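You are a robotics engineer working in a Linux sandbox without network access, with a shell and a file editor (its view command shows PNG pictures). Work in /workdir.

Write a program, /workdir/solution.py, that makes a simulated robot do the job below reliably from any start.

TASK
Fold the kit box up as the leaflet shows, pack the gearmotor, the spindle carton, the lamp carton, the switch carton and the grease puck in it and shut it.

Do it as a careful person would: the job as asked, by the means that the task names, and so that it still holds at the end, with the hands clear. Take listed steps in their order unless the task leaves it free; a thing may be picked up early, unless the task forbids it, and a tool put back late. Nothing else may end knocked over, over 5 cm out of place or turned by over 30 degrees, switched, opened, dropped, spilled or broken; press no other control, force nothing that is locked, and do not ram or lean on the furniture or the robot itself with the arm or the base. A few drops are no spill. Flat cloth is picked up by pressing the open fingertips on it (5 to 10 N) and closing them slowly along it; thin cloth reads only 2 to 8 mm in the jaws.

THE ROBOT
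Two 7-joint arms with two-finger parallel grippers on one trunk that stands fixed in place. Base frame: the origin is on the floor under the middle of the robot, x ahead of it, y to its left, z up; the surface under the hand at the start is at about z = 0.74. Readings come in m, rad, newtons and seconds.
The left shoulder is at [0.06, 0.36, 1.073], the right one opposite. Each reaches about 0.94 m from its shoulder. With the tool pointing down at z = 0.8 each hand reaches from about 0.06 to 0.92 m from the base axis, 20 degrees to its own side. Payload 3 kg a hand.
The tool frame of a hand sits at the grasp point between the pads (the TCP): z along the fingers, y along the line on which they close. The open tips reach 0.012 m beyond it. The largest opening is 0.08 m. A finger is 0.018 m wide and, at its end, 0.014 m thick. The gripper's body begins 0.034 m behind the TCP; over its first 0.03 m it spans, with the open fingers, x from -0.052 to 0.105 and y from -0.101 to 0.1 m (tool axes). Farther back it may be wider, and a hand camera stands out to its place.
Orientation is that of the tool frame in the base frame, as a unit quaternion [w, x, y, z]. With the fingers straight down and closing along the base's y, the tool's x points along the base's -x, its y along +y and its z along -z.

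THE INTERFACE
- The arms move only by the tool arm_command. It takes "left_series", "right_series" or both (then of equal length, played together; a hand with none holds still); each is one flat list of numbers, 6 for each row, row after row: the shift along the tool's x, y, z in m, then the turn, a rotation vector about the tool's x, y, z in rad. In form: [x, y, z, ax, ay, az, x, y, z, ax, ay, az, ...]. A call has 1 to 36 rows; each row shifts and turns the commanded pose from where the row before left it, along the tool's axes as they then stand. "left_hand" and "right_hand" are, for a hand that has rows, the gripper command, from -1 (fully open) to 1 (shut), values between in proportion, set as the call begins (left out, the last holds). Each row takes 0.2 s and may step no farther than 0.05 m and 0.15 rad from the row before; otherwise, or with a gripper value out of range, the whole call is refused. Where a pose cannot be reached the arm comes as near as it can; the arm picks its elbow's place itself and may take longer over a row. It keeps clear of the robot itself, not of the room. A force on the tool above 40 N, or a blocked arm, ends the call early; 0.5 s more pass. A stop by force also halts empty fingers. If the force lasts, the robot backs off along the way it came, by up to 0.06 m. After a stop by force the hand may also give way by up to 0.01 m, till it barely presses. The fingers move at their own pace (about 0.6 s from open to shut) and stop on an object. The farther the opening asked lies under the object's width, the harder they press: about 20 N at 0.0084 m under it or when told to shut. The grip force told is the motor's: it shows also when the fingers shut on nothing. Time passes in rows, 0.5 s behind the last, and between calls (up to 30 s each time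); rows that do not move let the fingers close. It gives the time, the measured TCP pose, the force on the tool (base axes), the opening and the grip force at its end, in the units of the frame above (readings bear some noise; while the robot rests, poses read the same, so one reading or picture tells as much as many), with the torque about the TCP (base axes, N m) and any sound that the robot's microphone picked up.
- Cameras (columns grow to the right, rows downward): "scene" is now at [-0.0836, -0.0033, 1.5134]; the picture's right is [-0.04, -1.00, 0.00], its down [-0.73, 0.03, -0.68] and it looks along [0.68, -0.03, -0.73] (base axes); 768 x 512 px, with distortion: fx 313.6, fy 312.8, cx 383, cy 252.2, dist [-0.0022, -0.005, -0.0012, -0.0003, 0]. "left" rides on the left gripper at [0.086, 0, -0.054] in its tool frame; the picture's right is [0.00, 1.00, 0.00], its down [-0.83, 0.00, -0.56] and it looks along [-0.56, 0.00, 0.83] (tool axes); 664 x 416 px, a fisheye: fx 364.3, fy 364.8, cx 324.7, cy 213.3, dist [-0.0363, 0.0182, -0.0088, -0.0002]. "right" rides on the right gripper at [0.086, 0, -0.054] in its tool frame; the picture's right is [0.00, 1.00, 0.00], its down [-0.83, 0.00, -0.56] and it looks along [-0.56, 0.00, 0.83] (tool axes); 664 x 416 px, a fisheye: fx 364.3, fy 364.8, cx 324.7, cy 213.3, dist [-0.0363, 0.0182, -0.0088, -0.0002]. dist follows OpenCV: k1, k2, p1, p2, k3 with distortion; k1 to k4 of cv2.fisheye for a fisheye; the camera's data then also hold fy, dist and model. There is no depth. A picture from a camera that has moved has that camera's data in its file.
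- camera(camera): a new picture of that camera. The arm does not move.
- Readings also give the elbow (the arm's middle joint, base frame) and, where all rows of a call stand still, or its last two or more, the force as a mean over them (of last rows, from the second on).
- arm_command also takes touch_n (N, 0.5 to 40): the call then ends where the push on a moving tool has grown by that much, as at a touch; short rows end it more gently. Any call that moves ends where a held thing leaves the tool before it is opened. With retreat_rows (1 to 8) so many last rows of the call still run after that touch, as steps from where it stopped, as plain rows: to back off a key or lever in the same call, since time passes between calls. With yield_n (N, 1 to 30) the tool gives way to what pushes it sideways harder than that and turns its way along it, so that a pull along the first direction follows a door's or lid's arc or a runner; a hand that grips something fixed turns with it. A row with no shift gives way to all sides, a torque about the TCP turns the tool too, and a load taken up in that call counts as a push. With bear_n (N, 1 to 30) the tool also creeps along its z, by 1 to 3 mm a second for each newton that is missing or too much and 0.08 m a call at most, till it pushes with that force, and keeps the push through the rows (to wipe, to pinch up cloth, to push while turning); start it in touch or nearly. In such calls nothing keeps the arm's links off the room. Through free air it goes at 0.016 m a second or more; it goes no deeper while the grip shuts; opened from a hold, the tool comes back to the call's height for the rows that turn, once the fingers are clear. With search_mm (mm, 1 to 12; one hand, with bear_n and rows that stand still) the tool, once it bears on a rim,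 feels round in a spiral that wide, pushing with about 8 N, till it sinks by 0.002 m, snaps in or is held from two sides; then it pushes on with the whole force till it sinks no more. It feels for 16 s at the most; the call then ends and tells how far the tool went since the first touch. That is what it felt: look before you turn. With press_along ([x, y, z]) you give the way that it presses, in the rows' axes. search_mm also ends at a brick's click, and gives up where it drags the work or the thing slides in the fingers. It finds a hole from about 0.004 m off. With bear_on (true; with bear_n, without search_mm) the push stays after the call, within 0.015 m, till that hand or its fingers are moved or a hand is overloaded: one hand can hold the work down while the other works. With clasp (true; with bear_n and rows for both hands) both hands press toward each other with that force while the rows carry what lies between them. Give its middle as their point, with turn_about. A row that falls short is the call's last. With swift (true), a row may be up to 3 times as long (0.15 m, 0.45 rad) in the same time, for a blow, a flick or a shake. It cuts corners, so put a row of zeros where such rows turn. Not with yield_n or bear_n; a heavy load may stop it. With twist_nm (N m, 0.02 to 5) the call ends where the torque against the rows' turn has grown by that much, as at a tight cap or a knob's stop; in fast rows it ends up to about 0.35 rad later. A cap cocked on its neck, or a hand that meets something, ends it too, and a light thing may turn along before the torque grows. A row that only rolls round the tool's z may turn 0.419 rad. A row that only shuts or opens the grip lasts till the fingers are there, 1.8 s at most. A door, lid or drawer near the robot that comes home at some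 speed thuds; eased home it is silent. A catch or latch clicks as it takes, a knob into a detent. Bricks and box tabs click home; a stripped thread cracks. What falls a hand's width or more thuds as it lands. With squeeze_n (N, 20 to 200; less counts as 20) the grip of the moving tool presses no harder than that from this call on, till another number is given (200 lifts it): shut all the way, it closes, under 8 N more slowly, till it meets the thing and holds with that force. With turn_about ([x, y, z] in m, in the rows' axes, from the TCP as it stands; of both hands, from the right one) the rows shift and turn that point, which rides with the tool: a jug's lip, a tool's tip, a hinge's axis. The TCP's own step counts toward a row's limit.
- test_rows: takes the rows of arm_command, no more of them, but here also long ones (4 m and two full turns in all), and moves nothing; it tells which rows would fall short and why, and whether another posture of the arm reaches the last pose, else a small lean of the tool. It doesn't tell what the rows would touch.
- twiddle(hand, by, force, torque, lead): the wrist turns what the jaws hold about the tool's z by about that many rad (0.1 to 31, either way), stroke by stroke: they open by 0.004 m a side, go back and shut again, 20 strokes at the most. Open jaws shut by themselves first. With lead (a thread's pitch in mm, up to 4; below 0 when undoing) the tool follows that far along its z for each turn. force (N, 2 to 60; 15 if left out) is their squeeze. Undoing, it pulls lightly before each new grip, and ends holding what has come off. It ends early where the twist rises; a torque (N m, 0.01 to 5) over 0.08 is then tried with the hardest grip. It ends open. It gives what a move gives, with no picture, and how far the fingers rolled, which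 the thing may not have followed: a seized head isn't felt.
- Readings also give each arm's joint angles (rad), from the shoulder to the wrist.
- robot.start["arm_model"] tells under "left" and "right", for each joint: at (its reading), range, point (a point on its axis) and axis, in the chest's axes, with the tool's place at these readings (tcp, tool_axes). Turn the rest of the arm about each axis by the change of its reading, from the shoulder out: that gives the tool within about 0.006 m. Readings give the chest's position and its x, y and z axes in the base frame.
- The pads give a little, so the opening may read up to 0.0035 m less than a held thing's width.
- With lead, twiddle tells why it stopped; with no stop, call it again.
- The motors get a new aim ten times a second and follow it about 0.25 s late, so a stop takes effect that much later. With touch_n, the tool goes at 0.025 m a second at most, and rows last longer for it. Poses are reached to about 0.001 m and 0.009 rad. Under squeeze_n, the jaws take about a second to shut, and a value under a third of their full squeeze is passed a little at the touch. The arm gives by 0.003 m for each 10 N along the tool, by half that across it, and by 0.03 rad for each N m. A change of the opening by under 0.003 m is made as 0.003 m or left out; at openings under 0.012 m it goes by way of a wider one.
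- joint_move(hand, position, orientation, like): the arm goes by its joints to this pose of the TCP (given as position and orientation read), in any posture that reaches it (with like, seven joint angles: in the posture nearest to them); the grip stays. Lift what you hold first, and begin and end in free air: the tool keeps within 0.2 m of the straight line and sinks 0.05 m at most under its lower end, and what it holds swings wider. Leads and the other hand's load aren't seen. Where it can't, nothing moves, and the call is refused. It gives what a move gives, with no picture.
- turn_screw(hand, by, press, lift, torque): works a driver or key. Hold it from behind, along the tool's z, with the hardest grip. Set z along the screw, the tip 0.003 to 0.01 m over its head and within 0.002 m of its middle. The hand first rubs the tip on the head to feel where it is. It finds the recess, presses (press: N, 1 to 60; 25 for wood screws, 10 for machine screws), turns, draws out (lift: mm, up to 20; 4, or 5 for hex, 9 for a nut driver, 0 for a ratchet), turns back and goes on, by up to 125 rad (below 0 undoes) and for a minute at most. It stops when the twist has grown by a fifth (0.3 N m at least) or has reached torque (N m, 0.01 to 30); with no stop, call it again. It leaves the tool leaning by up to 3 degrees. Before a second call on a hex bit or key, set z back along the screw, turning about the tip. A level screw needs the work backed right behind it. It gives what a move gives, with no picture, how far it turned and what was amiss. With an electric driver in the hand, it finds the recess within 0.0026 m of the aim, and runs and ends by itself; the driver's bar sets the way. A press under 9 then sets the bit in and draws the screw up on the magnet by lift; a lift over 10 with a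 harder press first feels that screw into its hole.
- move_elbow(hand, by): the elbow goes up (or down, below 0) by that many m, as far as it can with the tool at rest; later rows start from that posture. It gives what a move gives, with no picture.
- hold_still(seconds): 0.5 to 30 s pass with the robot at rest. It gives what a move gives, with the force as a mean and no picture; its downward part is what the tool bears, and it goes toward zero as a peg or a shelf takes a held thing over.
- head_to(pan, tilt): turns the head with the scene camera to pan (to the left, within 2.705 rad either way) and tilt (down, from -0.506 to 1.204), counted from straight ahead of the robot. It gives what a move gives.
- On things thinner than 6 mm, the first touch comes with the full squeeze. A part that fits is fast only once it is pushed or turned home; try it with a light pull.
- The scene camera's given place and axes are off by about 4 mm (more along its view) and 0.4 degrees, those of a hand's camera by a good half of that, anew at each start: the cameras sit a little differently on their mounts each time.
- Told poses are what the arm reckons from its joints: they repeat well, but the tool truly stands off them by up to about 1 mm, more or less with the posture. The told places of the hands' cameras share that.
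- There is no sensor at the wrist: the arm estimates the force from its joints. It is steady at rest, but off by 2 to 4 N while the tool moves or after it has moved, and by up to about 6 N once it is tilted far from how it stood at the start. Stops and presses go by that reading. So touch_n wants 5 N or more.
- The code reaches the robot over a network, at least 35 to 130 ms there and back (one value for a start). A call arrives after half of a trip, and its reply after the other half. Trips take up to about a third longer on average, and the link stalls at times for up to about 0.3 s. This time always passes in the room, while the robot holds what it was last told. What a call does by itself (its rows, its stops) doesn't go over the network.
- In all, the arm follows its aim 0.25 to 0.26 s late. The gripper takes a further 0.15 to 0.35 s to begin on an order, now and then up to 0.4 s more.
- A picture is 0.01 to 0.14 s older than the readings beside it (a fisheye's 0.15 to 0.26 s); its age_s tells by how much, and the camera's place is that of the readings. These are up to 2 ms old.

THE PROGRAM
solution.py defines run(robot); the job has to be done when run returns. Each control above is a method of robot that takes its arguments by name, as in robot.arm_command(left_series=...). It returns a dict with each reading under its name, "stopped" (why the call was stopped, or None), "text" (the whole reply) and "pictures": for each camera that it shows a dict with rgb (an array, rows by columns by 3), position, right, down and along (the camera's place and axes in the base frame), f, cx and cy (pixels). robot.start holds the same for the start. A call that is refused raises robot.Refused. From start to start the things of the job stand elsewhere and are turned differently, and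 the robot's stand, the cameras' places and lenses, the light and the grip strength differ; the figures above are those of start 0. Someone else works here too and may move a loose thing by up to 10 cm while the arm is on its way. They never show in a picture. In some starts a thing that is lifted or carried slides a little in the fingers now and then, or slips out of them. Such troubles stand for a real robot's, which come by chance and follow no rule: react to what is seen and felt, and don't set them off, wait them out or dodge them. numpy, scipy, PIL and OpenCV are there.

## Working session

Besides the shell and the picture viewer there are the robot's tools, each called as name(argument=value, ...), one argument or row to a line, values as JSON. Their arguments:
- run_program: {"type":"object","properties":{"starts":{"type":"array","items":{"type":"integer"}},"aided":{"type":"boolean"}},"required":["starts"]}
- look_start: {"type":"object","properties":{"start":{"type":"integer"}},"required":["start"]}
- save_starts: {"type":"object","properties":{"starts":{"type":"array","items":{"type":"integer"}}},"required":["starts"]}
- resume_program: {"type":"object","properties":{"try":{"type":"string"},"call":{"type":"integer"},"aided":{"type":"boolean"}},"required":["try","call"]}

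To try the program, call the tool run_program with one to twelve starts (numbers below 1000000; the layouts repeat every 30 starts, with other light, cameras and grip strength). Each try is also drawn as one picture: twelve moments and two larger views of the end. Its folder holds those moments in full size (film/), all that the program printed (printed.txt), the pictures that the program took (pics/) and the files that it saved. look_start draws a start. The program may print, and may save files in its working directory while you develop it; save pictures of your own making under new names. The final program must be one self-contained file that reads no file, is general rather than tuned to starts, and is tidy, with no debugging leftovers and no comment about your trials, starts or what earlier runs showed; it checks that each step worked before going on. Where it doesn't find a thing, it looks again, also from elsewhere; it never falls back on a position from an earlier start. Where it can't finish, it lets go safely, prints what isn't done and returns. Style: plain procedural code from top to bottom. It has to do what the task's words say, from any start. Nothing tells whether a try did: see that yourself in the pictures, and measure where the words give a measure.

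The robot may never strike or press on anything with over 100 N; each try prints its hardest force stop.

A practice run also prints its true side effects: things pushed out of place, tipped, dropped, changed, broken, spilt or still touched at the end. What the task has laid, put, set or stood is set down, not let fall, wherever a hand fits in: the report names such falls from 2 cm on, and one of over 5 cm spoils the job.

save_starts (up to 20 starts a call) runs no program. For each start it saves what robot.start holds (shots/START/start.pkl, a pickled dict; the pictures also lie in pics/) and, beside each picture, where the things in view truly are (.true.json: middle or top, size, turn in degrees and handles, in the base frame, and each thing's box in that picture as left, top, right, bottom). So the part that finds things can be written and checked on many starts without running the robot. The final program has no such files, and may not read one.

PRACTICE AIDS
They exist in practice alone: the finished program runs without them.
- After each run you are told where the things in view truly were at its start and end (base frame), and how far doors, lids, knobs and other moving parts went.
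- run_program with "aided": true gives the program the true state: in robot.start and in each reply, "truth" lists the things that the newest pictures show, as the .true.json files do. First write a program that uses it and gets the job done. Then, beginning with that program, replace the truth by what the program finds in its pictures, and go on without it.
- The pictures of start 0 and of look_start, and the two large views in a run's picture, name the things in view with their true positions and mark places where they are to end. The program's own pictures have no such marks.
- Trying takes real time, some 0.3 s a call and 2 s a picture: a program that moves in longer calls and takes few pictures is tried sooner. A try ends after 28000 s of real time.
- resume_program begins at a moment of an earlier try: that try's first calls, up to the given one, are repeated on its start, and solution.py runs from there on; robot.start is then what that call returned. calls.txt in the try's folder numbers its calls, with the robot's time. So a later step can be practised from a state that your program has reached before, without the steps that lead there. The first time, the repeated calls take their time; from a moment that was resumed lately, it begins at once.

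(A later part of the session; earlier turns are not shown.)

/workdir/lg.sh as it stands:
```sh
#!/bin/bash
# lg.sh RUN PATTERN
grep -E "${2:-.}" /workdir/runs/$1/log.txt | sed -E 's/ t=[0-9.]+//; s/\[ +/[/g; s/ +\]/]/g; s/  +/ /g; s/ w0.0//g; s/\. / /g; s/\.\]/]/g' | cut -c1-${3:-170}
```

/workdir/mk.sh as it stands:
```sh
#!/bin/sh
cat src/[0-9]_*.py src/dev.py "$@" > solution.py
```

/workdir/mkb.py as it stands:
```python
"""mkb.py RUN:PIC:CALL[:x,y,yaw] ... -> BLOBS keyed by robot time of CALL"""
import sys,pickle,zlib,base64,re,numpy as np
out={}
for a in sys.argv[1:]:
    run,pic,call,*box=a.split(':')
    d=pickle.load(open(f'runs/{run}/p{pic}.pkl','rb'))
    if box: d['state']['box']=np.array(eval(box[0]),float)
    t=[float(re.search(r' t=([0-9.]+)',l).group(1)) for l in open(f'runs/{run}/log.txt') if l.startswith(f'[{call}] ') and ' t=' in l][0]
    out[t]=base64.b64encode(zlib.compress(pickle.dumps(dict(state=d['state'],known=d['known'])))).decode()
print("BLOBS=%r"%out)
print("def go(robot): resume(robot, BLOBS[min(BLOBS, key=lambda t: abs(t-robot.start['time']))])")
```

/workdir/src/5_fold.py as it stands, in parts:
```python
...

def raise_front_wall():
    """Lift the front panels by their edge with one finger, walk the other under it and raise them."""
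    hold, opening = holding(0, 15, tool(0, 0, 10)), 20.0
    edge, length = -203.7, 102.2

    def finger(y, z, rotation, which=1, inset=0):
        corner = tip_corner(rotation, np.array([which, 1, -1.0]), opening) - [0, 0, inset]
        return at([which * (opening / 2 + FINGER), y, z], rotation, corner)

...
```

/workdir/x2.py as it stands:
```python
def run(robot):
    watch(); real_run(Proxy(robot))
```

resume_program(
  try="063_start60",
  call=158,
  aided=true,
)

```text
start 60: the program ran to its end; ended at 339 s after 7 calls; force stops 2, the hardest at 52 N; side effects: none; picture: runs/065_start60/film.png
truly, at the start (base frame, m): kit box middle [0.569, -0.083, 0.741], turned -26.0 degrees; gearmotor middle [0.513, 0.371, 0.756], turned 122.0 degrees; kit box inside top [0.57, -0.082, 0.743], turned -26.0 degrees; spindle carton middle [0.825, -0.374, 0.757], turned -79.0 degrees; lamp carton middle [0.492, -0.538, 0.756], turned -132.0 degrees; switch carton middle [0.437, -0.423, 0.751], turned -100.0 degrees; grease puck middle [0.609, 0.35, 0.755], turned -113.0 degrees; kit box inner wall middle [0.489, -0.245, 0.741], turned to 0.0 degrees (shut 90.0, open 0.0); kit box wall top middle [0.501, -0.221, 0.741], turned to -0.0 degrees (shut 90.0, open 0.0); kit box front wall middle [0.513, -0.196, 0.741], turned to -0.0 degrees (shut 90.0, open 0.0); kit box right front ear middle [0.621, -0.251, 0.741], turned to -0.0 degrees (shut 90.0, open 0.0); kit box left front ear middle [0.405, -0.144, 0.741], turned to -0.0 degrees (shut 90.0, open 0.0); kit box left lid wing middle [0.58, 0.189, 0.741], turned to 0.0 degrees (shut 90.0, open 0.0); kit box left back ear middle [0.517, 0.082, 0.741], turned to 0.0 degrees (shut 90.0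, open 0.0); kit box lid middle [0.678, 0.137, 0.741], turned to 0.0 degrees (shut 90.0, open 0.0); kit box back wall middle [0.625, 0.029, 0.741], turned to -0.0 degrees (shut 90.0, open 0.0)
truly, at the end (base frame, m): kit box middle [0.56, -0.108, 0.742], turned -2.0 degrees; gearmotor middle [0.501, 0.456, 0.756], turned 122.0 degrees; kit box inside top [0.56, -0.106, 0.743], turned -2.0 degrees; spindle carton middle [0.825, -0.374, 0.757], turned -79.0 degrees; lamp carton middle [0.492, -0.538, 0.756], turned -132.0 degrees; switch carton middle [0.437, -0.423, 0.751], turned -100.0 degrees; grease puck middle [0.608, 0.457, 0.755], turned -113.0 degrees; kit box front wall middle [0.556, -0.209, 0.766], turned to 89.4 degrees (shut 90.0, open 0.0); kit box inner wall middle [0.556, -0.202, 0.766], turned to 90.2 degrees (shut 90.0, open 0.0); kit box wall top middle [0.556, -0.206, 0.79], turned to 88.9 degrees (shut 90.0, open 0.0); kit box back wall middle [0.564, 0.018, 0.742], turned to -0.0 degrees (shut 90.0, open 0.0); kit box left front ear middle [0.488, -0.203, 0.766], turned to 89.6 degrees (shut 90.0, open 0.0); kit box right front ear middle [0.624, -0.209, 0.766], turned to 89.6 degrees (shut 90.0, open 0.0); kit box lid middle [0.569, 0.138, 0.741], turned to 0.0 degrees (shut 90.0, open 0.0); kit box left back ear middle [0.494, -0.006, 0.766], turned to 87.2 degrees (shut 90.0, open 0.0); kit box right back ear middle [0.633, -0.011, 0.766], turned to 87.7 degrees (shut 90.0, open 0.0)
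truly, parts that move: kit box inner wall turns from 90 (shut) to 0 (open) degrees: 0 at the start, 0 to 109.9 on the way, 90.2 at the end; kit box wall top turns from 90 (shut) to 0 (open) degrees: -0 at the start, -0.1 to 97.8 on the way, 88.9 at the end; kit box front wall turns from 90 (shut) to 0 (open) degrees: -0 at the start, -0 to 90.6 on the way, 89.4 at the end; kit box right front ear turns from 90 (shut) to 0 (open) degrees: -0 at the start, -36.7 to 166.6 on the way, 89.6 at the end; kit box left front ear turns from 90 (shut) to 0 (open) degrees: -0 at the start, -27.9 to 172 on the way, 89.6 at the end; kit box left lid wing turns from 90 (shut) to 0 (open) degrees: 0 at the start, 0 to 0.2 on the way, 0.2 at the end; kit box left back ear turns from 90 (shut) to 0 (open) degrees: 0 at the start, -27.9 to 171.9 on the way, 87.2 at the end; kit box lid turns from 90 (shut) to 0 (open) degrees: 0 at the start, 0 to 0 on the way, 0 at the end
```

resume_program(
  try="063_start71",
  call=184,
  aided=true,
)

```text
start 71: the program ran to its end; ended at 395 s after 8 calls; force stops 2, the hardest at 40 N; side effects: none; picture: runs/066_start71/film.png
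truly, at the start (base frame, m): kit box middle [0.689, -0.069, 0.741], turned 19.0 degrees; gearmotor middle [0.546, 0.35, 0.756], turned -126.0 degrees; kit box inside top [0.689, -0.067, 0.743], turned 19.0 degrees; spindle carton middle [0.535, -0.38, 0.757], turned 107.0 degrees; lamp carton middle [0.792, -0.429, 0.756], turned 109.0 degrees; switch carton middle [0.71, -0.348, 0.751], turned 22.0 degrees; grease puck middle [0.746, 0.404, 0.755], turned 60.0 degrees; kit box lid middle [0.608, 0.164, 0.741], turned to 0.0 degrees (shut 90.0, open 0.0); kit box lid flap middle [0.57, 0.273, 0.741], turned to 0.0 degrees (shut 90.0, open 0.0); kit box left lid wing middle [0.503, 0.13, 0.741], turned to 0.0 degrees (shut 90.0, open 0.0); kit box right lid wing middle [0.712, 0.203, 0.741], turned to 0.0 degrees (shut 90.0, open 0.0); kit box left front ear middle [0.617, -0.229, 0.741], turned to -0.0 degrees (shut 90.0, open 0.0); kit box back wall middle [0.648, 0.05, 0.741], turned to -0.0 degrees (shut 90.0, open 0.0); kit box left back ear middle [0.534, 0.01, 0.741], turned to 0.0 degrees (shut 90.0, open 0.0); kit box right back ear middle [0.762, 0.089, 0.741], turned to 0.0 degrees (shut 90.0, open 0.0); kit box inner wall middle [0.748, -0.239, 0.741], turned to 0.0 degrees (shut 90.0, open 0.0)
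truly, at the end (base frame, m): kit box middle [0.596, -0.109, 0.742], turned -2.0 degrees; gearmotor middle [0.615, 0.447, 0.756], turned -119.0 degrees; kit box inside top [0.596, -0.107, 0.743], turned -2.0 degrees; spindle carton middle [0.503, -0.411, 0.757], turned 107.0 degrees; lamp carton middle [0.792, -0.429, 0.756], turned 109.0 degrees; switch carton middle [0.679, -0.411, 0.751], turned 22.0 degrees; grease puck middle [0.746, 0.404, 0.755], turned 60.0 degrees; kit box front wall middle [0.592, -0.21, 0.766], turned to 89.4 degrees (shut 90.0, open 0.0); kit box inner wall middle [0.592, -0.203, 0.766], turned to 91.4 degrees (shut 90.0, open 0.0); kit box wall top middle [0.592, -0.207, 0.79], turned to 87.7 degrees (shut 90.0, open 0.0); kit box back wall middle [0.6, 0.017, 0.742], turned to -0.2 degrees (shut 90.0, open 0.0); kit box left front ear middle [0.525, -0.205, 0.766], turned to 89.6 degrees (shut 90.0, open 0.0); kit box right front ear middle [0.66, -0.209, 0.766], turned to 89.6 degrees (shut 90.0, open 0.0); kit box lid middle [0.605, 0.138, 0.741], turned to 0.1 degrees (shut 90.0, open 0.0); kit box left back ear middle [0.53, -0.007, 0.766], turned to 87.3 degrees (shut 90.0, open 0.0); kit box right back ear middle [0.669, -0.011, 0.766], turned to 85.3 degrees (shut 90.0, open 0.0)
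truly, parts that move: kit box lid turns from 90 (shut) to 0 (open) degrees: 0 at the start, 0 to 0.2 on the way, 0.1 at the end; kit box lid flap turns from 90 (shut) to 0 (open) degrees: 0 at the start, 0 to 0 on the way, 0 at the end; kit box left lid wing turns from 90 (shut) to 0 (open) degrees: 0 at the start, 0 to 0.2 on the way, 0.2 at the end; kit box right lid wing turns from 90 (shut) to 0 (open) degrees: 0 at the start, 0 to 0.2 on the way, 0.2 at the end; kit box left front ear turns from 90 (shut) to 0 (open) degrees: -0 at the start, -24.2 to 169.5 on the way, 89.6 at the end; kit box back wall turns from 90 (shut) to 0 (open) degrees: -0 at the start, -0.4 to 0.6 on the way, -0.2 at the end; kit box left back ear turns from 90 (shut) to 0 (open) degrees: 0 at the start, -24.2 to 172 on the way, 87.3 at the end; kit box right back ear turns from 90 (shut) to 0 (open) degrees: 0 at the start, -35.4 to 168 on the way, 85.3 at the end
```

resume_program(
  try="063_start69",
  call=176,
  aided=true,
)

```text
start 69: the program ran to its end; ended at 365 s after 7 calls; force stops 0; side effects: kit box back is still touched; kit box lid is still touched; picture: runs/067_start69/film.png
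truly, at the start (base frame, m): kit box middle [0.631, 0.027, 0.741], turned -13.0 degrees; gearmotor middle [0.516, 0.28, 0.756], turned 52.0 degrees; kit box inside top [0.632, 0.028, 0.743], turned -13.0 degrees; spindle carton middle [0.48, -0.311, 0.757], turned -129.0 degrees; lamp carton middle [0.814, -0.309, 0.756], turned -85.0 degrees; switch carton middle [0.587, -0.251, 0.751], turned -97.0 degrees; grease puck middle [0.475, 0.424, 0.755], turned 33.0 degrees; kit box inner wall middle [0.591, -0.149, 0.741], turned to 0.0 degrees (shut 90.0, open 0.0); kit box lid middle [0.686, 0.267, 0.741], turned to 0.0 degrees (shut 90.0, open 0.0); kit box left lid wing middle [0.579, 0.295, 0.741], turned to 0.0 degrees (shut 90.0, open 0.0); kit box wall top middle [0.597, -0.123, 0.741], turned to -0.0 degrees (shut 90.0, open 0.0); kit box left front ear middle [0.485, -0.07, 0.741], turned to -0.0 degrees (shut 90.0, open 0.0); kit box back wall middle [0.659, 0.149, 0.741], turned to -0.0 degrees (shut 90.0, open 0.0); kit box left back ear middle [0.542, 0.176, 0.741], turned to 0.0 degrees (shut 90.0, open 0.0); kit box front wall middle [0.603, -0.096, 0.741], turned to -0.0 degrees (shut 90.0, open 0.0); kit box lid flap middle [0.712, 0.38, 0.741], turned to 0.0 degrees (shut 90.0, open 0.0)
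truly, at the end (base frame, m): kit box middle [0.593, -0.111, 0.741], turned -2.0 degrees; gearmotor middle [0.593, 0.458, 0.756], turned 52.0 degrees; kit box inside top [0.593, -0.109, 0.743], turned -2.0 degrees; spindle carton middle [0.489, -0.41, 0.757], turned -128.0 degrees; lamp carton middle [0.807, -0.388, 0.756], turned -85.0 degrees; switch carton middle [0.677, -0.41, 0.751], turned -97.0 degrees; grease puck middle [0.489, 0.446, 0.755], turned 33.0 degrees; kit box front wall middle [0.589, -0.213, 0.766], turned to 89.4 degrees (shut 90.0, open 0.0); kit box inner wall middle [0.589, -0.206, 0.766], turned to 90.5 degrees (shut 90.0, open 0.0); kit box wall top middle [0.589, -0.209, 0.79], turned to 88.6 degrees (shut 90.0, open 0.0); kit box back wall middle [0.597, 0.015, 0.741], turned to -0.0 degrees (shut 90.0, open 0.0); kit box left front ear middle [0.521, -0.207, 0.766], turned to 89.6 degrees (shut 90.0, open 0.0); kit box lid middle [0.602, 0.135, 0.741], turned to 0.0 degrees (shut 90.0, open 0.0); kit box left back ear middle [0.527, -0.009, 0.766], turned to 87.8 degrees (shut 90.0, open 0.0); kit box right back ear middle [0.666, -0.014, 0.766], turned to 86.3 degrees (shut 90.0, open 0.0); kit box left lid wing middle [0.491, 0.143, 0.742], turned to 0.2 degrees (shut 90.0, open 0.0)
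truly, parts that move: kit box inner wall turns from 90 (shut) to 0 (open) degrees: 0 at the start, 0 to 108.7 on the way, 90.5 at the end; kit box lid turns from 90 (shut) to 0 (open) degrees: 0 at the start, 0 to 0 on the way, 0 at the end; kit box left lid wing turns from 90 (shut) to 0 (open) degrees: 0 at the start, 0 to 0.2 on the way, 0.2 at the end; kit box wall top turns from 90 (shut) to 0 (open) degrees: -0 at the start, -0 to 97.1 on the way, 88.6 at the end; kit box left front ear turns from 90 (shut) to 0 (open) degrees: -0 at the start, -0 to 89.8 on the way, 89.6 at the end; kit box back wall turns from 90 (shut) to 0 (open) degrees: -0 at the start, -0 to -0 on the way, -0 at the end; kit box left back ear turns from 90 (shut) to 0 (open) degrees: 0 at the start, 0 to 87.8 on the way, 87.8 at the end; kit box front wall turns from 90 (shut) to 0 (open) degrees: -0 at the start, -0 to 90.3 on the way, 89.4 at the end
```

```bash
cd /workdir && for r in 065_start60 066_start71 067_start69; do ./lg.sh $r '.' 220 | grep -v ' pic ' | sed -E 's/l:\[[^]]*\] F\[[^]]*\] w[0-9.]+ //; s/_front_wall//'; done
```

```text
[1] lock:1212 r:[0.1 -98.9 23.4] F[-3 -17 0] w9.2 g23 
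[2] lock:1217 r:[0.3 -97.4 22.7] F[-2 -1 -1] w8.9 g38 
[3] lock:1220 r:[0.4 -97.4 22.5] F[-5 -3 8] w9.2 g19 
[4] lock:1221 r:[1.3 -97 19.8] F[-6 -4 16] w9.2 g19 heard: click, click
[5] lock:1222 r:[1.3 -97 19.7] F[-2 -2 -2] w30.3 
[6] lock:1223 r:[0.3 -97.5 23.5] F[-1 0 0] w30.3 
 {'fw': 89.4, 'wt': 88.9, 'iw': 90.2}
[1] lock:1212 r:[1.1 -97.1 25.6] F[0 0 -2] w8.8 g44 STOP stopped in row 3 (left hand): the force on the tool passed its limit at 40 N (the readings are from 
[2] lock:1212 r:[0.7 -96.9 25.6] F[-1 -7 6] w8.8 g44 
[3] lock:1217 r:[0.7 -96.6 25.6] F[1 0 4] w8.8 g44 
[4] lock:1220 r:[0.6 -96.6 25.5] F[-2 0 11] w9.2 g23 
[5] lock:1221 r:[1.2 -95.8 20.9] F[-2 0 19] w9.2 g22 heard: click, click
[6] lock:1222 r:[0.5 -95.4 20.8] F[0 1 -1] w30.4 
[7] lock:1223 r:[-0.2 -96.9 22.4] F[0 0 -2] w30.4 
 {'fw': 89.4, 'wt': 87.7, 'iw': 91.4}
[1] lock:1212 r:[0.1 -98.5 25.7] F[-1 -5 10] w8.9 g46 
[2] lock:1217 r:[0.1 -98.7 25.7] F[-3 1 11] w8.9 g45 
[3] lock:1220 r:[0.2 -98.6 25.5] F[-6 0 18] w9.2 g19 
[4] lock:1221 r:[1.7 -98.4 19.3] F[-1 0 18] w9.2 g20 heard: click, click
[5] lock:1222 r:[1.3 -98.4 19.4] F[0 1 3] w30.2 
[6] lock:1223 r:[-0.1 -98.5 22.4] F[1 1 2] w30.2 
 {'fw': 89.4, 'wt': 88.6, 'iw': 90.5}
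```

```bash
cd /workdir && ./mk.sh x2.py && cp -r src src_bak8
```

```text
(no output)
```

run_program(
  starts=[68,72,73,75,77,79,80,81],
  aided=true,
)

```text
start 68: the program ran to its end; ended at 762 s after 367 calls; force stops 3, the hardest at 40 N; side effects: none; picture: runs/068_start68/film.png
truly, at the start (base frame, m): kit box middle [0.558, -0.183, 0.741], turned -6.0 degrees; gearmotor middle [0.589, 0.426, 0.756], turned 13.0 degrees; kit box inside top [0.559, -0.182, 0.743], turned -6.0 degrees; spindle carton middle [0.732, -0.545, 0.757], turned -160.0 degrees; lamp carton middle [0.604, -0.491, 0.756], turned -150.0 degrees; switch carton middle [0.856, -0.456, 0.751], turned 166.0 degrees; grease puck middle [0.573, 0.248, 0.755], turned 0.0 degrees; kit box left lid wing middle [0.476, 0.077, 0.741], turned to 0.0 degrees (shut 90.0, open 0.0); kit box inner wall middle [0.538, -0.362, 0.741], turned to 0.0 degrees (shut 90.0, open 0.0); kit box wall top middle [0.541, -0.335, 0.741], turned to -0.0 degrees (shut 90.0, open 0.0); kit box lid middle [0.586, 0.061, 0.741], turned to 0.0 degrees (shut 90.0, open 0.0); kit box left back ear middle [0.453, -0.045, 0.741], turned to 0.0 degrees (shut 90.0, open 0.0); kit box front wall middle [0.544, -0.308, 0.741], turned to -0.0 degrees (shut 90.0, open 0.0); kit box back wall middle [0.573, -0.058, 0.741], turned to -0.0 degrees (shut 90.0, open 0.0); kit box left front ear middle [0.424, -0.296, 0.741], turned to -0.0 degrees (shut 90.0, open 0.0); kit box lid flap middle [0.599, 0.177, 0.741], turned to 0.0 degrees (shut 90.0, open 0.0)
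truly, at the end (base frame, m): kit box wall top middle [0.597, -0.213, 0.79], turned to 88.0 degrees (shut 90.0, open 0.0); kit box front wall middle [0.597, -0.216, 0.766], turned to 89.4 degrees (shut 90.0, open 0.0); kit box inner wall middle [0.597, -0.209, 0.766], turned to 91.2 degrees (shut 90.0, open 0.0); kit box lid flap middle [0.597, -0.205, 0.767], turned to 86.3 degrees (shut 90.0, open 0.0); kit box left side middle [0.5, -0.114, 0.766], turned to 89.9 degrees (shut 90.0, open 0.0); kit box left lid wing middle [0.507, -0.11, 0.769], turned to 95.4 degrees (shut 90.0, open 0.0)
truly, parts that move: kit box left lid wing turns from 90 (shut) to 0 (open) degrees: 0 at the start, 0 to 170.2 on the way, 95.4 at the end; kit box inner wall turns from 90 (shut) to 0 (open) degrees: 0 at the start, 0 to 109.8 on the way, 91.2 at the end; kit box wall top turns from 90 (shut) to 0 (open) degrees: -0 at the start, -0.1 to 97 on the way, 88 at the end; kit box lid turns from 90 (shut) to 0 (open) degrees: 0 at the start, -1.2 to 93.4 on the way, 93.4 at the end; kit box left back ear turns from 90 (shut) to 0 (open) degrees: 0 at the start, -27.4 to 172 on the way, 89.4 at the end; kit box front wall turns from 90 (shut) to 0 (open) degrees: -0 at the start, -0 to 90.5 on the way, 89.4 at the end; kit box back wall turns from 90 (shut) to 0 (open) degrees: -0 at the start, -0.3 to 90.5 on the way, 87.5 at the end; kit box left front ear turns from 90 (shut) to 0 (open) degrees: -0 at the start, -27.4 to 171.6 on the way, 89.6 at the end
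The box is folded, packed and shut.

start 72: the program ran to its end; ended at 757 s after 374 calls; force stops 3, the hardest at 40 N; side effects: none; picture: runs/068_start72/film.png
truly, at the start (base frame, m): kit box middle [0.676, 0.009, 0.741], turned -1.0 degrees; gearmotor middle [0.598, 0.456, 0.756], turned -113.0 degrees; kit box inside top [0.676, 0.011, 0.743], turned -1.0 degrees; spindle carton middle [0.894, -0.302, 0.757], turned -16.0 degrees; lamp carton middle [0.626, -0.419, 0.756], turned -158.0 degrees; switch carton middle [0.529, -0.249, 0.751], turned 161.0 degrees; grease puck middle [0.724, 0.458, 0.755], turned -149.0 degrees; kit box left front ear middle [0.553, -0.116, 0.741], turned to -0.0 degrees (shut 90.0, open 0.0); kit box inner wall middle [0.673, -0.171, 0.741], turned to 0.0 degrees (shut 90.0, open 0.0); kit box wall top middle [0.673, -0.144, 0.741], turned to -0.0 degrees (shut 90.0, open 0.0); kit box front wall middle [0.674, -0.117, 0.741], turned to -0.0 degrees (shut 90.0, open 0.0); kit box left lid wing middle [0.57, 0.26, 0.741], turned to 0.0 degrees (shut 90.0, open 0.0); kit box lid middle [0.68, 0.255, 0.741], turned to 0.0 degrees (shut 90.0, open 0.0); kit box left back ear middle [0.558, 0.136, 0.741], turned to 0.0 degrees (shut 90.0, open 0.0); kit box lid flap middle [0.683, 0.371, 0.741], turned to 0.0 degrees (shut 90.0, open 0.0); kit box back wall middle [0.678, 0.135, 0.741], turned to -0.0 degrees (shut 90.0, open 0.0)
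truly, at the end (base frame, m): kit box wall top middle [0.6, -0.209, 0.79], turned to 88.4 degrees (shut 90.0, open 0.0); kit box front wall middle [0.6, -0.213, 0.766], turned to 89.4 degrees (shut 90.0, open 0.0); kit box inner wall middle [0.6, -0.205, 0.766], turned to 90.8 degrees (shut 90.0, open 0.0); kit box left side middle [0.502, -0.112, 0.766], turned to 89.6 degrees (shut 90.0, open 0.0)
truly, parts that move: kit box left front ear turns from 90 (shut) to 0 (open) degrees: -0 at the start, -20.9 to 172 on the way, 89.6 at the end; kit box inner wall turns from 90 (shut) to 0 (open) degrees: 0 at the start, 0 to 109.8 on the way, 90.8 at the end; kit box wall top turns from 90 (shut) to 0 (open) degrees: -0 at the start, -0.1 to 97.2 on the way, 88.4 at the end; kit box front wall turns from 90 (shut) to 0 (open) degrees: -0 at the start, -0 to 90.4 on the way, 89.4 at the end; kit box left lid wing turns from 90 (shut) to 0 (open) degrees: 0 at the start, 0 to 170.3 on the way, 95.1 at the end; kit box lid turns from 90 (shut) to 0 (open) degrees: 0 at the start, -0.1 to 93.8 on the way, 93.8 at the end; kit box left back ear turns from 90 (shut) to 0 (open) degrees: 0 at the start, -20.8 to 171.4 on the way, 89.4 at the end; kit box lid flap turns from 90 (shut) to 0 (open) degrees: 0 at the start, 0 to 120.4 on the way, 85.9 at the end
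The box is folded, packed and shut.

start 73: the program ran to its end; ended at 756 s after 372 calls; force stops 2, the hardest at 48 N; side effects: none; picture: runs/068_start73/film.png
truly, at the start (base frame, m): kit box middle [0.666, -0.117, 0.741], turned 24.0 degrees; gearmotor middle [0.585, 0.347, 0.756], turned 139.0 degrees; kit box inside top [0.665, -0.115, 0.743], turned 24.0 degrees; spindle carton middle [0.653, -0.45, 0.757], turned 177.0 degrees; lamp carton middle [0.703, -0.516, 0.756], turned 179.0 degrees; switch carton middle [0.542, -0.384, 0.751], turned 110.0 degrees; grease puck middle [0.73, 0.21, 0.755], turned -46.0 degrees; kit box lid middle [0.565, 0.108, 0.741], turned to 0.0 degrees (shut 90.0, open 0.0); kit box lid flap middle [0.518, 0.214, 0.741], turned to 0.0 degrees (shut 90.0, open 0.0); kit box left lid wing middle [0.463, 0.066, 0.741], turned to 0.0 degrees (shut 90.0, open 0.0); kit box left front ear middle [0.608, -0.282, 0.741], turned to -0.0 degrees (shut 90.0, open 0.0); kit box right lid wing middle [0.665, 0.156, 0.741], turned to 0.0 degrees (shut 90.0, open 0.0); kit box back wall middle [0.614, -0.002, 0.741], turned to -0.0 degrees (shut 90.0, open 0.0); kit box left back ear middle [0.505, -0.052, 0.741], turned to 0.0 degrees (shut 90.0, open 0.0); kit box inner wall middle [0.739, -0.281, 0.741], turned to 0.0 degrees (shut 90.0, open 0.0); kit box wall top middle [0.728, -0.257, 0.741], turned to 0.0 degrees (shut 90.0, open 0.0)
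truly, at the end (base frame, m): kit box wall top middle [0.595, -0.209, 0.79], turned to 87.1 degrees (shut 90.0, open 0.0); kit box front wall middle [0.595, -0.212, 0.766], turned to 89.4 degrees (shut 90.0, open 0.0); kit box inner wall middle [0.595, -0.205, 0.766], turned to 92.0 degrees (shut 90.0, open 0.0); kit box lid flap middle [0.595, -0.2, 0.767], turned to 86.4 degrees (shut 90.0, open 0.0)
truly, parts that move: kit box lid turns from 90 (shut) to 0 (open) degrees: 0 at the start, 0 to 93.3 on the way, 93.3 at the end; kit box lid flap turns from 90 (shut) to 0 (open) degrees: 0 at the start, 0 to 124.9 on the way, 86.4 at the end; kit box left lid wing turns from 90 (shut) to 0 (open) degrees: 0 at the start, 0 to 166.4 on the way, 93.1 at the end; kit box left front ear turns from 90 (shut) to 0 (open) degrees: -0 at the start, -17.8 to 169.3 on the way, 89.6 at the end; kit box right lid wing turns from 90 (shut) to 0 (open) degrees: 0 at the start, 0 to 172 on the way, 97 at the end; kit box back wall turns from 90 (shut) to 0 (open) degrees: -0 at the start, -0.1 to 90.5 on the way, 87.5 at the end; kit box left back ear turns from 90 (shut) to 0 (open) degrees: 0 at the start, -17.7 to 172 on the way, 89.4 at the end; kit box inner wall turns from 90 (shut) to 0 (open) degrees: 0 at the start, 0 to 109.4 on the way, 92 at the end
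The box is folded, packed and shut.

start 75: the program ran to its end; ended at 737 s after 363 calls; force stops 2, the hardest at 47 N; side effects: none; picture: runs/068_start75/film.png
truly, at the start (base frame, m): kit box middle [0.619, 0.003, 0.741], turned -24.0 degrees; gearmotor middle [0.468, 0.226, 0.756], turned -160.0 degrees; kit box inside top [0.62, 0.004, 0.743], turned -24.0 degrees; spindle carton middle [0.885, -0.2, 0.757], turned -65.0 degrees; lamp carton middle [0.643, -0.308, 0.756], turned 16.0 degrees; switch carton middle [0.555, -0.421, 0.751], turned -81.0 degrees; grease puck middle [0.762, 0.517, 0.755], turned -34.0 degrees; kit box right front ear middle [0.679, -0.162, 0.741], turned to -0.0 degrees (shut 90.0, open 0.0); kit box inner wall middle [0.547, -0.162, 0.741], turned to 0.0 degrees (shut 90.0, open 0.0); kit box wall top middle [0.558, -0.138, 0.741], turned to 0.0 degrees (shut 90.0, open 0.0); kit box front wall middle [0.569, -0.112, 0.741], turned to -0.0 degrees (shut 90.0, open 0.0); kit box lid middle [0.717, 0.229, 0.741], turned to 0.0 degrees (shut 90.0, open 0.0); kit box left lid wing middle [0.617, 0.276, 0.741], turned to 0.0 degrees (shut 90.0, open 0.0); kit box back wall middle [0.669, 0.118, 0.741], turned to -0.0 degrees (shut 90.0, open 0.0); kit box left back ear middle [0.559, 0.166, 0.741], turned to 0.0 degrees (shut 90.0, open 0.0); kit box right lid wing middle [0.82, 0.187, 0.741], turned to 0.0 degrees (shut 90.0, open 0.0)
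truly, at the end (base frame, m): kit box wall top middle [0.599, -0.211, 0.79], turned to 89.1 degrees (shut 90.0, open 0.0); kit box front wall middle [0.599, -0.215, 0.766], turned to 89.4 degrees (shut 90.0, open 0.0); kit box inner wall middle [0.599, -0.207, 0.766], turned to 90.0 degrees (shut 90.0, open 0.0); kit box lid flap middle [0.599, -0.203, 0.767], turned to 86.4 degrees (shut 90.0, open 0.0)
truly, parts that move: kit box right front ear turns from 90 (shut) to 0 (open) degrees: -0 at the start, -30 to 166.4 on the way, 89.6 at the end; kit box inner wall turns from 90 (shut) to 0 (open) degrees: 0 at the start, 0 to 109.2 on the way, 90 at the end; kit box wall top turns from 90 (shut) to 0 (open) degrees: 0 at the start, -0.1 to 97.4 on the way, 89.1 at the end; kit box front wall turns from 90 (shut) to 0 (open) degrees: -0 at the start, -0 to 90.6 on the way, 89.4 at the end; kit box lid turns from 90 (shut) to 0 (open) degrees: 0 at the start, -1.2 to 93.3 on the way, 93.3 at the end; kit box left lid wing turns from 90 (shut) to 0 (open) degrees: 0 at the start, 0 to 171.2 on the way, 95.7 at the end; kit box back wall turns from 90 (shut) to 0 (open) degrees: -0 at the start, -0.1 to 90.5 on the way, 87.5 at the end; kit box left back ear turns from 90 (shut) to 0 (open) degrees: 0 at the start, -24 to 172 on the way, 89.4 at the end
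The box is folded, packed and shut.

start 77: the program ran to its end; ended at 189 s after 157 calls; force stops 0; side effects: none; picture: runs/068_start77/film.png
truly, at the start (base frame, m): kit box middle [0.735, -0.054, 0.741], turned 2.0 degrees; gearmotor middle [0.567, 0.33, 0.756], turned 177.0 degrees; kit box inside top [0.735, -0.052, 0.743], turned 2.0 degrees; spindle carton middle [0.547, -0.19, 0.757], turned -165.0 degrees; lamp carton middle [0.637, -0.34, 0.756], turned 68.0 degrees; switch carton middle [0.789, -0.361, 0.751], turned 143.0 degrees; grease puck middle [0.537, 0.155, 0.755], turned -150.0 degrees; kit box left front ear middle [0.62, -0.186, 0.741], turned to -0.0 degrees (shut 90.0, open 0.0); kit box inner wall middle [0.742, -0.234, 0.741], turned to 0.0 degrees (shut 90.0, open 0.0); kit box left lid wing middle [0.614, 0.191, 0.741], turned to 0.0 degrees (shut 90.0, open 0.0); kit box wall top middle [0.741, -0.207, 0.741], turned to -0.0 degrees (shut 90.0, open 0.0); kit box front wall middle [0.74, -0.179, 0.741], turned to -0.0 degrees (shut 90.0, open 0.0); kit box left back ear middle [0.61, 0.067, 0.741], turned to 0.0 degrees (shut 90.0, open 0.0); kit box left side middle [0.615, -0.059, 0.741], turned to 0.0 degrees (shut 90.0, open 0.0); kit box lid middle [0.725, 0.192, 0.741], turned to 0.0 degrees (shut 90.0, open 0.0); kit box lid flap middle [0.721, 0.308, 0.741], turned to 0.0 degrees (shut 90.0, open 0.0)
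truly, at the end (base frame, m): kit box middle [0.735, -0.054, 0.741], turned 2.0 degrees; gearmotor middle [0.567, 0.33, 0.756], turned 177.0 degrees; kit box inside top [0.735, -0.052, 0.743], turned 2.0 degrees; spindle carton middle [0.533, -0.505, 0.757], turned -163.0 degrees; lamp carton middle [0.669, -0.413, 0.756], turned 68.0 degrees; switch carton middle [0.789, -0.361, 0.751], turned 143.0 degrees; grease puck middle [0.538, 0.443, 0.755], turned -150.0 degrees; kit box left lid wing middle [0.614, 0.191, 0.741], turned to 0.0 degrees (shut 90.0, open 0.0)
truly, parts that move: kit box left front ear turns from 90 (shut) to 0 (open) degrees: -0 at the start, -0 to -0 on the way, -0 at the end; kit box inner wall turns from 90 (shut) to 0 (open) degrees: 0 at the start, 0 to 0 on the way, 0 at the end; kit box left lid wing turns from 90 (shut) to 0 (open) degrees: 0 at the start, 0 to 0 on the way, 0 at the end; kit box wall top turns from 90 (shut) to 0 (open) degrees: -0 at the start, -0 to -0 on the way, -0 at the end; kit box front wall turns from 90 (shut) to 0 (open) degrees: -0 at the start, -0 to -0 on the way, -0 at the end; kit box left back ear turns from 90 (shut) to 0 (open) degrees: 0 at the start, 0 to 0 on the way, 0 at the end; kit box left side turns from 90 (shut) to 0 (open) degrees: 0 at the start, 0 to 0 on the way, 0 at the end; kit box lid turns from 90 (shut) to 0 (open) degrees: 0 at the start, 0 to 0 on the way, 0 at the end
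Stopped: the parts could not be cleared from round the box. Not done: folding the box, packing the parts, shutting the box.

start 79: the program ran to its end; ended at 881 s after 435 calls; force stops 8, the hardest at 40 N; side effects: none; picture: runs/068_start79/film.png
truly, at the start (base frame, m): kit box middle [0.557, -0.003, 0.741], turned -24.0 degrees; gearmotor middle [0.457, 0.377, 0.756], turned -105.0 degrees; kit box inside top [0.558, -0.001, 0.743], turned -24.0 degrees; spindle carton middle [0.45, -0.373, 0.757], turned -55.0 degrees; lamp carton middle [0.627, -0.324, 0.756], turned 37.0 degrees; switch carton middle [0.453, -0.256, 0.751], turned -155.0 degrees; grease puck middle [0.739, 0.405, 0.755], turned 137.0 degrees; kit box right front ear middle [0.617, -0.168, 0.741], turned to -0.0 degrees (shut 90.0, open 0.0); kit box inner wall middle [0.485, -0.168, 0.741], turned to 0.0 degrees (shut 90.0, open 0.0); kit box wall top middle [0.496, -0.143, 0.741], turned to 0.0 degrees (shut 90.0, open 0.0); kit box front wall middle [0.507, -0.118, 0.741], turned to -0.0 degrees (shut 90.0, open 0.0); kit box left back ear middle [0.497, 0.16, 0.741], turned to 0.0 degrees (shut 90.0, open 0.0); kit box left lid wing middle [0.556, 0.27, 0.741], turned to 0.0 degrees (shut 90.0, open 0.0); kit box back wall middle [0.608, 0.112, 0.741], turned to -0.0 degrees (shut 90.0, open 0.0); kit box lid middle [0.656, 0.223, 0.741], turned to 0.0 degrees (shut 90.0, open 0.0); kit box right side middle [0.668, -0.051, 0.741], turned to 0.0 degrees (shut 90.0, open 0.0)
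truly, at the end (base frame, m): kit box middle [0.564, -0.111, 0.741], turned 1.0 degrees; kit box wall top middle [0.565, -0.21, 0.79], turned to 88.8 degrees (shut 90.0, open 0.0); kit box front wall middle [0.566, -0.213, 0.766], turned to 89.4 degrees (shut 90.0, open 0.0); kit box inner wall middle [0.565, -0.206, 0.766], turned to 90.4 degrees (shut 90.0, open 0.0); kit box lid flap middle [0.565, -0.201, 0.766], turned to 86.0 degrees (shut 90.0, open 0.0); kit box left side middle [0.468, -0.112, 0.766], turned to 89.8 degrees (shut 90.0, open 0.0); kit box left lid wing middle [0.474, -0.108, 0.769], turned to 96.6 degrees (shut 90.0, open 0.0)
truly, parts that move: kit box right front ear turns from 90 (shut) to 0 (open) degrees: -0 at the start, -29.8 to 158 on the way, 89.6 at the end; kit box inner wall turns from 90 (shut) to 0 (open) degrees: 0 at the start, 0 to 109.1 on the way, 90.4 at the end; kit box wall top turns from 90 (shut) to 0 (open) degrees: 0 at the start, -0.1 to 97.1 on the way, 88.8 at the end; kit box front wall turns from 90 (shut) to 0 (open) degrees: -0 at the start, -0 to 90 on the way, 89.4 at the end; kit box left back ear turns from 90 (shut) to 0 (open) degrees: 0 at the start, -27.9 to 172 on the way, 89.4 at the end; kit box left lid wing turns from 90 (shut) to 0 (open) degrees: 0 at the start, 0 to 172 on the way, 96.6 at the end; kit box back wall turns from 90 (shut) to 0 (open) degrees: -0 at the start, -0.1 to 90.6 on the way, 87.5 at the end; kit box lid turns from 90 (shut) to 0 (open) degrees: 0 at the start, -0.1 to 93.7 on the way, 93.7 at the end
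The box is folded, packed and shut.

start 80: the program ran to its end; ended at 820 s after 403 calls; force stops 0; side effects: none; picture: runs/068_start80/film.png
truly, at the start (base frame, m): kit box middle [0.493, -0.102, 0.741], turned 10.0 degrees; gearmotor middle [0.466, 0.393, 0.756], turned 37.0 degrees; kit box inside top [0.493, -0.101, 0.743], turned 10.0 degrees; spindle carton middle [0.717, -0.513, 0.757], turned 175.0 degrees; lamp carton middle [0.402, -0.385, 0.756], turned -45.0 degrees; switch carton middle [0.7, -0.306, 0.751], turned -112.0 degrees; grease puck middle [0.58, 0.424, 0.755], turned 45.0 degrees; kit box inner wall middle [0.524, -0.28, 0.741], turned to 0.0 degrees (shut 90.0, open 0.0); kit box left front ear middle [0.396, -0.249, 0.741], turned to -0.0 degrees (shut 90.0, open 0.0); kit box wall top middle [0.52, -0.253, 0.741], turned to 0.0 degrees (shut 90.0, open 0.0); kit box front wall middle [0.515, -0.226, 0.741], turned to -0.0 degrees (shut 90.0, open 0.0); kit box left side middle [0.374, -0.123, 0.741], turned to 0.0 degrees (shut 90.0, open 0.0); kit box right front ear middle [0.634, -0.207, 0.741], turned to -0.0 degrees (shut 90.0, open 0.0); kit box right lid wing middle [0.559, 0.162, 0.741], turned to 0.0 degrees (shut 90.0, open 0.0); kit box lid middle [0.451, 0.14, 0.741], turned to 0.0 degrees (shut 90.0, open 0.0); kit box lid flap middle [0.431, 0.254, 0.741], turned to 0.0 degrees (shut 90.0, open 0.0)
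truly, at the end (base frame, m): kit box middle [0.571, -0.112, 0.741], turned 0.0 degrees; kit box wall top middle [0.572, -0.211, 0.79], turned to 88.7 degrees (shut 90.0, open 0.0); kit box front wall middle [0.572, -0.214, 0.766], turned to 89.4 degrees (shut 90.0, open 0.0); kit box inner wall middle [0.572, -0.207, 0.766], turned to 90.4 degrees (shut 90.0, open 0.0); kit box left side middle [0.474, -0.113, 0.766], turned to 89.6 degrees (shut 90.0, open 0.0); kit box left lid wing middle [0.481, -0.109, 0.769], turned to 95.9 degrees (shut 90.0, open 0.0)
truly, parts that move: kit box inner wall turns from 90 (shut) to 0 (open) degrees: 0 at the start, 0 to 108.6 on the way, 90.4 at the end; kit box left front ear turns from 90 (shut) to 0 (open) degrees: -0 at the start, -25.4 to 172 on the way, 89.6 at the end; kit box wall top turns from 90 (shut) to 0 (open) degrees: 0 at the start, -0.1 to 97.7 on the way, 88.7 at the end; kit box front wall turns from 90 (shut) to 0 (open) degrees: -0 at the start, -0 to 90.5 on the way, 89.4 at the end; kit box left side turns from 90 (shut) to 0 (open) degrees: 0 at the start, 0 to 145.4 on the way, 89.6 at the end; kit box right front ear turns from 90 (shut) to 0 (open) degrees: -0 at the start, -44.7 to 167.5 on the way, 89.6 at the end; kit box right lid wing turns from 90 (shut) to 0 (open) degrees: 0 at the start, 0 to 172 on the way, 96.6 at the end; kit box lid turns from 90 (shut) to 0 (open) degrees: 0 at the start, 0 to 93.5 on the way, 93.5 at the end
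The box is folded, packed and shut.

start 81: the program ran to its end; ended at 821 s after 390 calls; force stops 2, the hardest at 46 N; side effects: none; picture: runs/068_start81/film.png
truly, at the start (base frame, m): kit box middle [0.58, 0.054, 0.741], turned -22.0 degrees; gearmotor middle [0.463, 0.318, 0.756], turned -94.0 degrees; kit box inside top [0.58, 0.055, 0.743], turned -22.0 degrees; spindle carton middle [0.493, -0.187, 0.757], turned -93.0 degrees; lamp carton middle [0.517, -0.283, 0.756], turned -141.0 degrees; switch carton middle [0.611, -0.326, 0.751], turned 143.0 degrees; grease puck middle [0.531, 0.453, 0.755], turned -6.0 degrees; kit box back wall middle [0.627, 0.17, 0.741], turned to -0.0 degrees (shut 90.0, open 0.0); kit box inner wall middle [0.512, -0.113, 0.741], turned to 0.0 degrees (shut 90.0, open 0.0); kit box left back ear middle [0.515, 0.215, 0.741], turned to 0.0 degrees (shut 90.0, open 0.0); kit box lid middle [0.672, 0.282, 0.741], turned to 0.0 degrees (shut 90.0, open 0.0); kit box right front ear middle [0.643, -0.11, 0.741], turned to -0.0 degrees (shut 90.0, open 0.0); kit box left lid wing middle [0.571, 0.327, 0.741], turned to 0.0 degrees (shut 90.0, open 0.0); kit box wall top middle [0.522, -0.088, 0.741], turned to 0.0 degrees (shut 90.0, open 0.0); kit box front wall middle [0.532, -0.063, 0.741], turned to -0.0 degrees (shut 90.0, open 0.0); kit box right back ear middle [0.738, 0.124, 0.741], turned to 0.0 degrees (shut 90.0, open 0.0)
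truly, at the end (base frame, m): kit box wall top middle [0.604, -0.209, 0.79], turned to 89.3 degrees (shut 90.0, open 0.0); kit box front wall middle [0.604, -0.213, 0.766], turned to 89.4 degrees (shut 90.0, open 0.0); kit box inner wall middle [0.603, -0.206, 0.766], turned to 89.9 degrees (shut 90.0, open 0.0); kit box lid flap middle [0.603, -0.201, 0.766], turned to 86.1 degrees (shut 90.0, open 0.0)
truly, parts that move: kit box back wall turns from 90 (shut) to 0 (open) degrees: -0 at the start, -0.2 to 90.5 on the way, 87.5 at the end; kit box inner wall turns from 90 (shut) to 0 (open) degrees: 0 at the start, 0 to 109.6 on the way, 89.9 at the end; kit box left back ear turns from 90 (shut) to 0 (open) degrees: 0 at the start, -27.9 to 172 on the way, 89.4 at the end; kit box lid turns from 90 (shut) to 0 (open) degrees: 0 at the start, 0 to 93.6 on the way, 93.6 at the end; kit box right front ear turns from 90 (shut) to 0 (open) degrees: -0 at the start, -30.6 to 166.1 on the way, 89.6 at the end; kit box left lid wing turns from 90 (shut) to 0 (open) degrees: 0 at the start, 0 to 169.9 on the way, 95.3 at the end; kit box wall top turns from 90 (shut) to 0 (open) degrees: 0 at the start, -0.1 to 97.6 on the way, 89.3 at the end; kit box front wall turns from 90 (shut) to 0 (open) degrees: -0 at the start, -0 to 90.6 on the way, 89.4 at the end
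The box is folded, packed and shut.
```

```bash
cd /workdir; ./lg.sh 068_start77 'PART|NOT|set_down|pick_up' 150 | sed -n '1,75p'
```

```text
PART gearmo scene True miss 0.5 [563.5 332.6 176.2] err [-3.5 2.6 -0.8]
PART spindl scene True miss 1.4 [543.9 -188.7 13.6] err [-3.1 1.3 -1.4]
PART lamp c scene True miss 1.2 [635 -339 69.3] err [-2 1 1.3]
PART switch scene True miss 1.4 [786.7 -358.9 141.1] err [-2.3 2.1 -1.9]
PART grease scene True miss 0.6 [536.9 158 -12] err [-0.1 3 0]
[9] pick_up:871 l:[-188.2 216.1 94] F[0 -1 2] w65.9 
PART grease left True miss 0.8 [533.3 159.2 -6] err [-3.7 4.2 0]
[11] pick_up:880 l:[-192.4 217.6 63.8] F[0 -1 3] w65.9 
[12] pick_up:881 l:[-192.1 217.7 19.7] F[0 -2 3] w65.9 
[14] pick_up:882 l:[-192 217.6 19.9] F[0 -2 2] w40.6 g15 
[16] set_down:902 l:[-180 504.6 49.5] F[1 -2 0] w40.6 g16 
[17] set_down:903 l:[-180.4 504.9 19.9] F[0 0 2] w40.6 g16 STOP stopped in row 7 (left hand): the force on the tool changed by as much as was asked; t
[18] set_down:908 l:[-180.5 505 19.8] F[0 0 2] w50.6 
[19] set_down:911 l:[-180.5 505 94.9] F[1 -1 0] w50.6 
PART grease left True miss 0.9 [533.2 447.4 -18] err [-4.8 4.4 0]
[22] pick_up:871 r:[-109.2 -283.7 97.5] F[-2 -2 1] w56.0 
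PART lamp c right True miss 1.3 [635.1 -337.8 67.8] err [-1.9 2.2 -0.2]
[24] pick_up:880 r:[-109.2 -282.5 67.8] F[0 -1 1] w56.0 
[25] pick_up:881 r:[-109.5 -282.5 22.1] F[-2 -1 0] w56.0 
[27] pick_up:882 r:[-109.6 -282.4 22.4] F[-1 -1 0] w31.7 g8 
[29] set_down:902 r:[-78.3 -356.6 38.6] F[-1 -1 -1] w31.7 g7 
[30] set_down:903 r:[-78.2 -356.4 22.3] F[-1 -2 1] w31.7 g8 
[31] set_down:908 r:[-78.3 -356.4 22.2] F[0 -1 0] w39.7 
[32] set_down:911 r:[-78.3 -356.7 96.3] F[0 -1 0] w39.7 
PART lamp c right True miss 1.4 [665.9 -411.6 68.2] err [-3.1 1.4 0.2]
[34] pick_up:871 r:[-194.6 -129.8 99.3] F[-2 -2 1] w77.4 
PART spindl right True miss 2.0 [544.6 -186.8 105.3] err [-2.4 3.2 0.3]
[36] pick_up:880 r:[-192.8 -129 70] F[0 -1 0] w77.4 
[37] pick_up:881 r:[-193 -128.2 24.6] F[-1 -2 1] w77.4 
[39] pick_up:882 r:[-193.1 -128.1 24.7] F[-1 -2 2] w53.4 g7 
[41] set_down:902 r:[-220.1 -445.7 39.9] F[0 -1 0] w53.4 g7 
[42] set_down:903 r:[-219.4 -445.5 24.6] F[0 -2 3] w53.4 g7 
[43] set_down:908 r:[-219.3 -445.7 23.6] F[0 -1 1] w62.4 
[44] set_down:911 r:[-220.3 -445.4 98.7] F[-1 -1 1] w62.4 
PART spindl right True miss 1.5 [530.4 -502.2 15.3] err [-1.6 2.8 0.3]
[46] pick_up:871 r:[-220 -444.1 98.6] F[-1 -2 1] w78.4 
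PART spindl right True miss 1.8 [529.8 -502.6 105.8] err [-2.2 2.4 0.8]
[48] pick_up:880 r:[-221 -443.4 69.4] F[-1 -1 0] w78.4 
[49] pick_up:881 r:[-220.8 -444 23.7] F[-1 -1 2] w78.4 
[51] pick_up:882 r:[-221 -444.1 23.9] F[-1 -1 2] w53.4 g8 
[53] set_down:902 r:[-219.5 -445.7 40] F[0 -1 0] w53.4 g8 
[54] set_down:903 r:[-219.5 -445.4 23.8] F[0 -2 1] w53.4 g7 
[55] set_down:908 r:[-219.5 -445.4 23.7] F[0 -2 1] w62.4 
[56] set_down:911 r:[-219.9 -445.1 98.2] F[0 -2 -2] w62.4 
PART spindl right True miss 1.9 [529.2 -502.6 15.9] err [-3.8 2.4 -0.1]
[58] pick_up:871 r:[-220.9 -444.2 98.7] F[-1 -2 -1] w78.4 
PART spindl right True miss 1.8 [530.6 -502 16.1] err [-2.4 3 0.1]
[60] pick_up:880 r:[-220.1 -442.6 69.1] F[0 -1 0] w78.4 
[61] pick_up:881 r:[-220.2 -443.2 23.5] F[-2 -2 1] w78.4 
[63] pick_up:882 r:[-220.2 -443.3 23.8] F[-1 -2 1] w53.4 g7 
[65] set_down:902 r:[-219.6 -445 39.9] F[-1 -2 0] w53.4 g7 
[66] set_down:903 r:[-219.9 -445.5 23.7] F[0 -1 2] w53.4 g8 
[67] set_down:908 r:[-219.9 -445.5 23.7] F[-1 -2 1] w62.4 
[68] set_down:911 r:[-219.8 -445 98.2] F[0 0 1] w62.4 
PART spindl right True miss 1.9 [528.8 -501.8 17] err [-3.2 3.2 1]
[70] pick_up:871 r:[-221.6 -443 99.2] F[0 -1 1] w78.4 
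PART spindl right True miss 1.8 [529.9 -502.1 106.3] err [-2.1 2.9 0.3]
[72] pick_up:880 r:[-220.5 -442.9 69] F[0 -2 1] w78.4 
[73] pick_up:881 r:[-220.8 -443.2 23.6] F[-1 -2 1] w78.4 
[75] pick_up:882 r:[-220.8 -443.2 23.7] F[-1 -2 1] w53.4 g7 
[77] set_down:902 r:[-219.4 -445.7 39.5] F[-1 -1 -1] w53.4 g7 
[78] set_down:903 r:[-219.1 -445.3 23.6] F[-1 -2 1] w53.4 g8 
[79] set_down:908 r:[-219.2 -445.3 23.6] F[0 -2 0] w62.4 
[80] set_down:911 r:[-219.9 -445.6 97.9] F[-1 -2 0] w62.4 
PART spindl right True miss 1.9 [530.2 -502.5 16.5] err [-2.8 1.5 0.5]
[82] pick_up:871 r:[-220.8 -444.2 98.5] F[-1 -2 0] w78.4 
PART spindl right True miss 1.9 [530.7 -501.7 16.5] err [-2.3 2.3 0.5]
[84] pick_up:880 r:[-219.9 -443.3 68.9] F[-1 -1 0] w78.4 
[85] pick_up:881 r:[-219.7 -442.9 24.3] F[-1 -1 0] w78.4 
[87] pick_up:882 r:[-219.7 -442.9 23.8] F[-1 -1 0] w53.4 g8 
[89] set_down:902 r:[-219.6 -445.5 40.1] F[0 -1 0] w53.4 g7 
[90] set_down:903 r:[-219.5 -445.1 23.5] F[1 -1 2] w53.4 g7 
[91] set_down:908 r:[-219.5 -445.1 23.5] F[0 -1 2] w62.4 
[92] set_down:911 r:[-219.6 -445.5 97.2] F[-1 0 0] w62.4 
PART spindl right True miss 1.9 [529.7 -502.1 16.5] err [-3.3 1.9 0.5]
```

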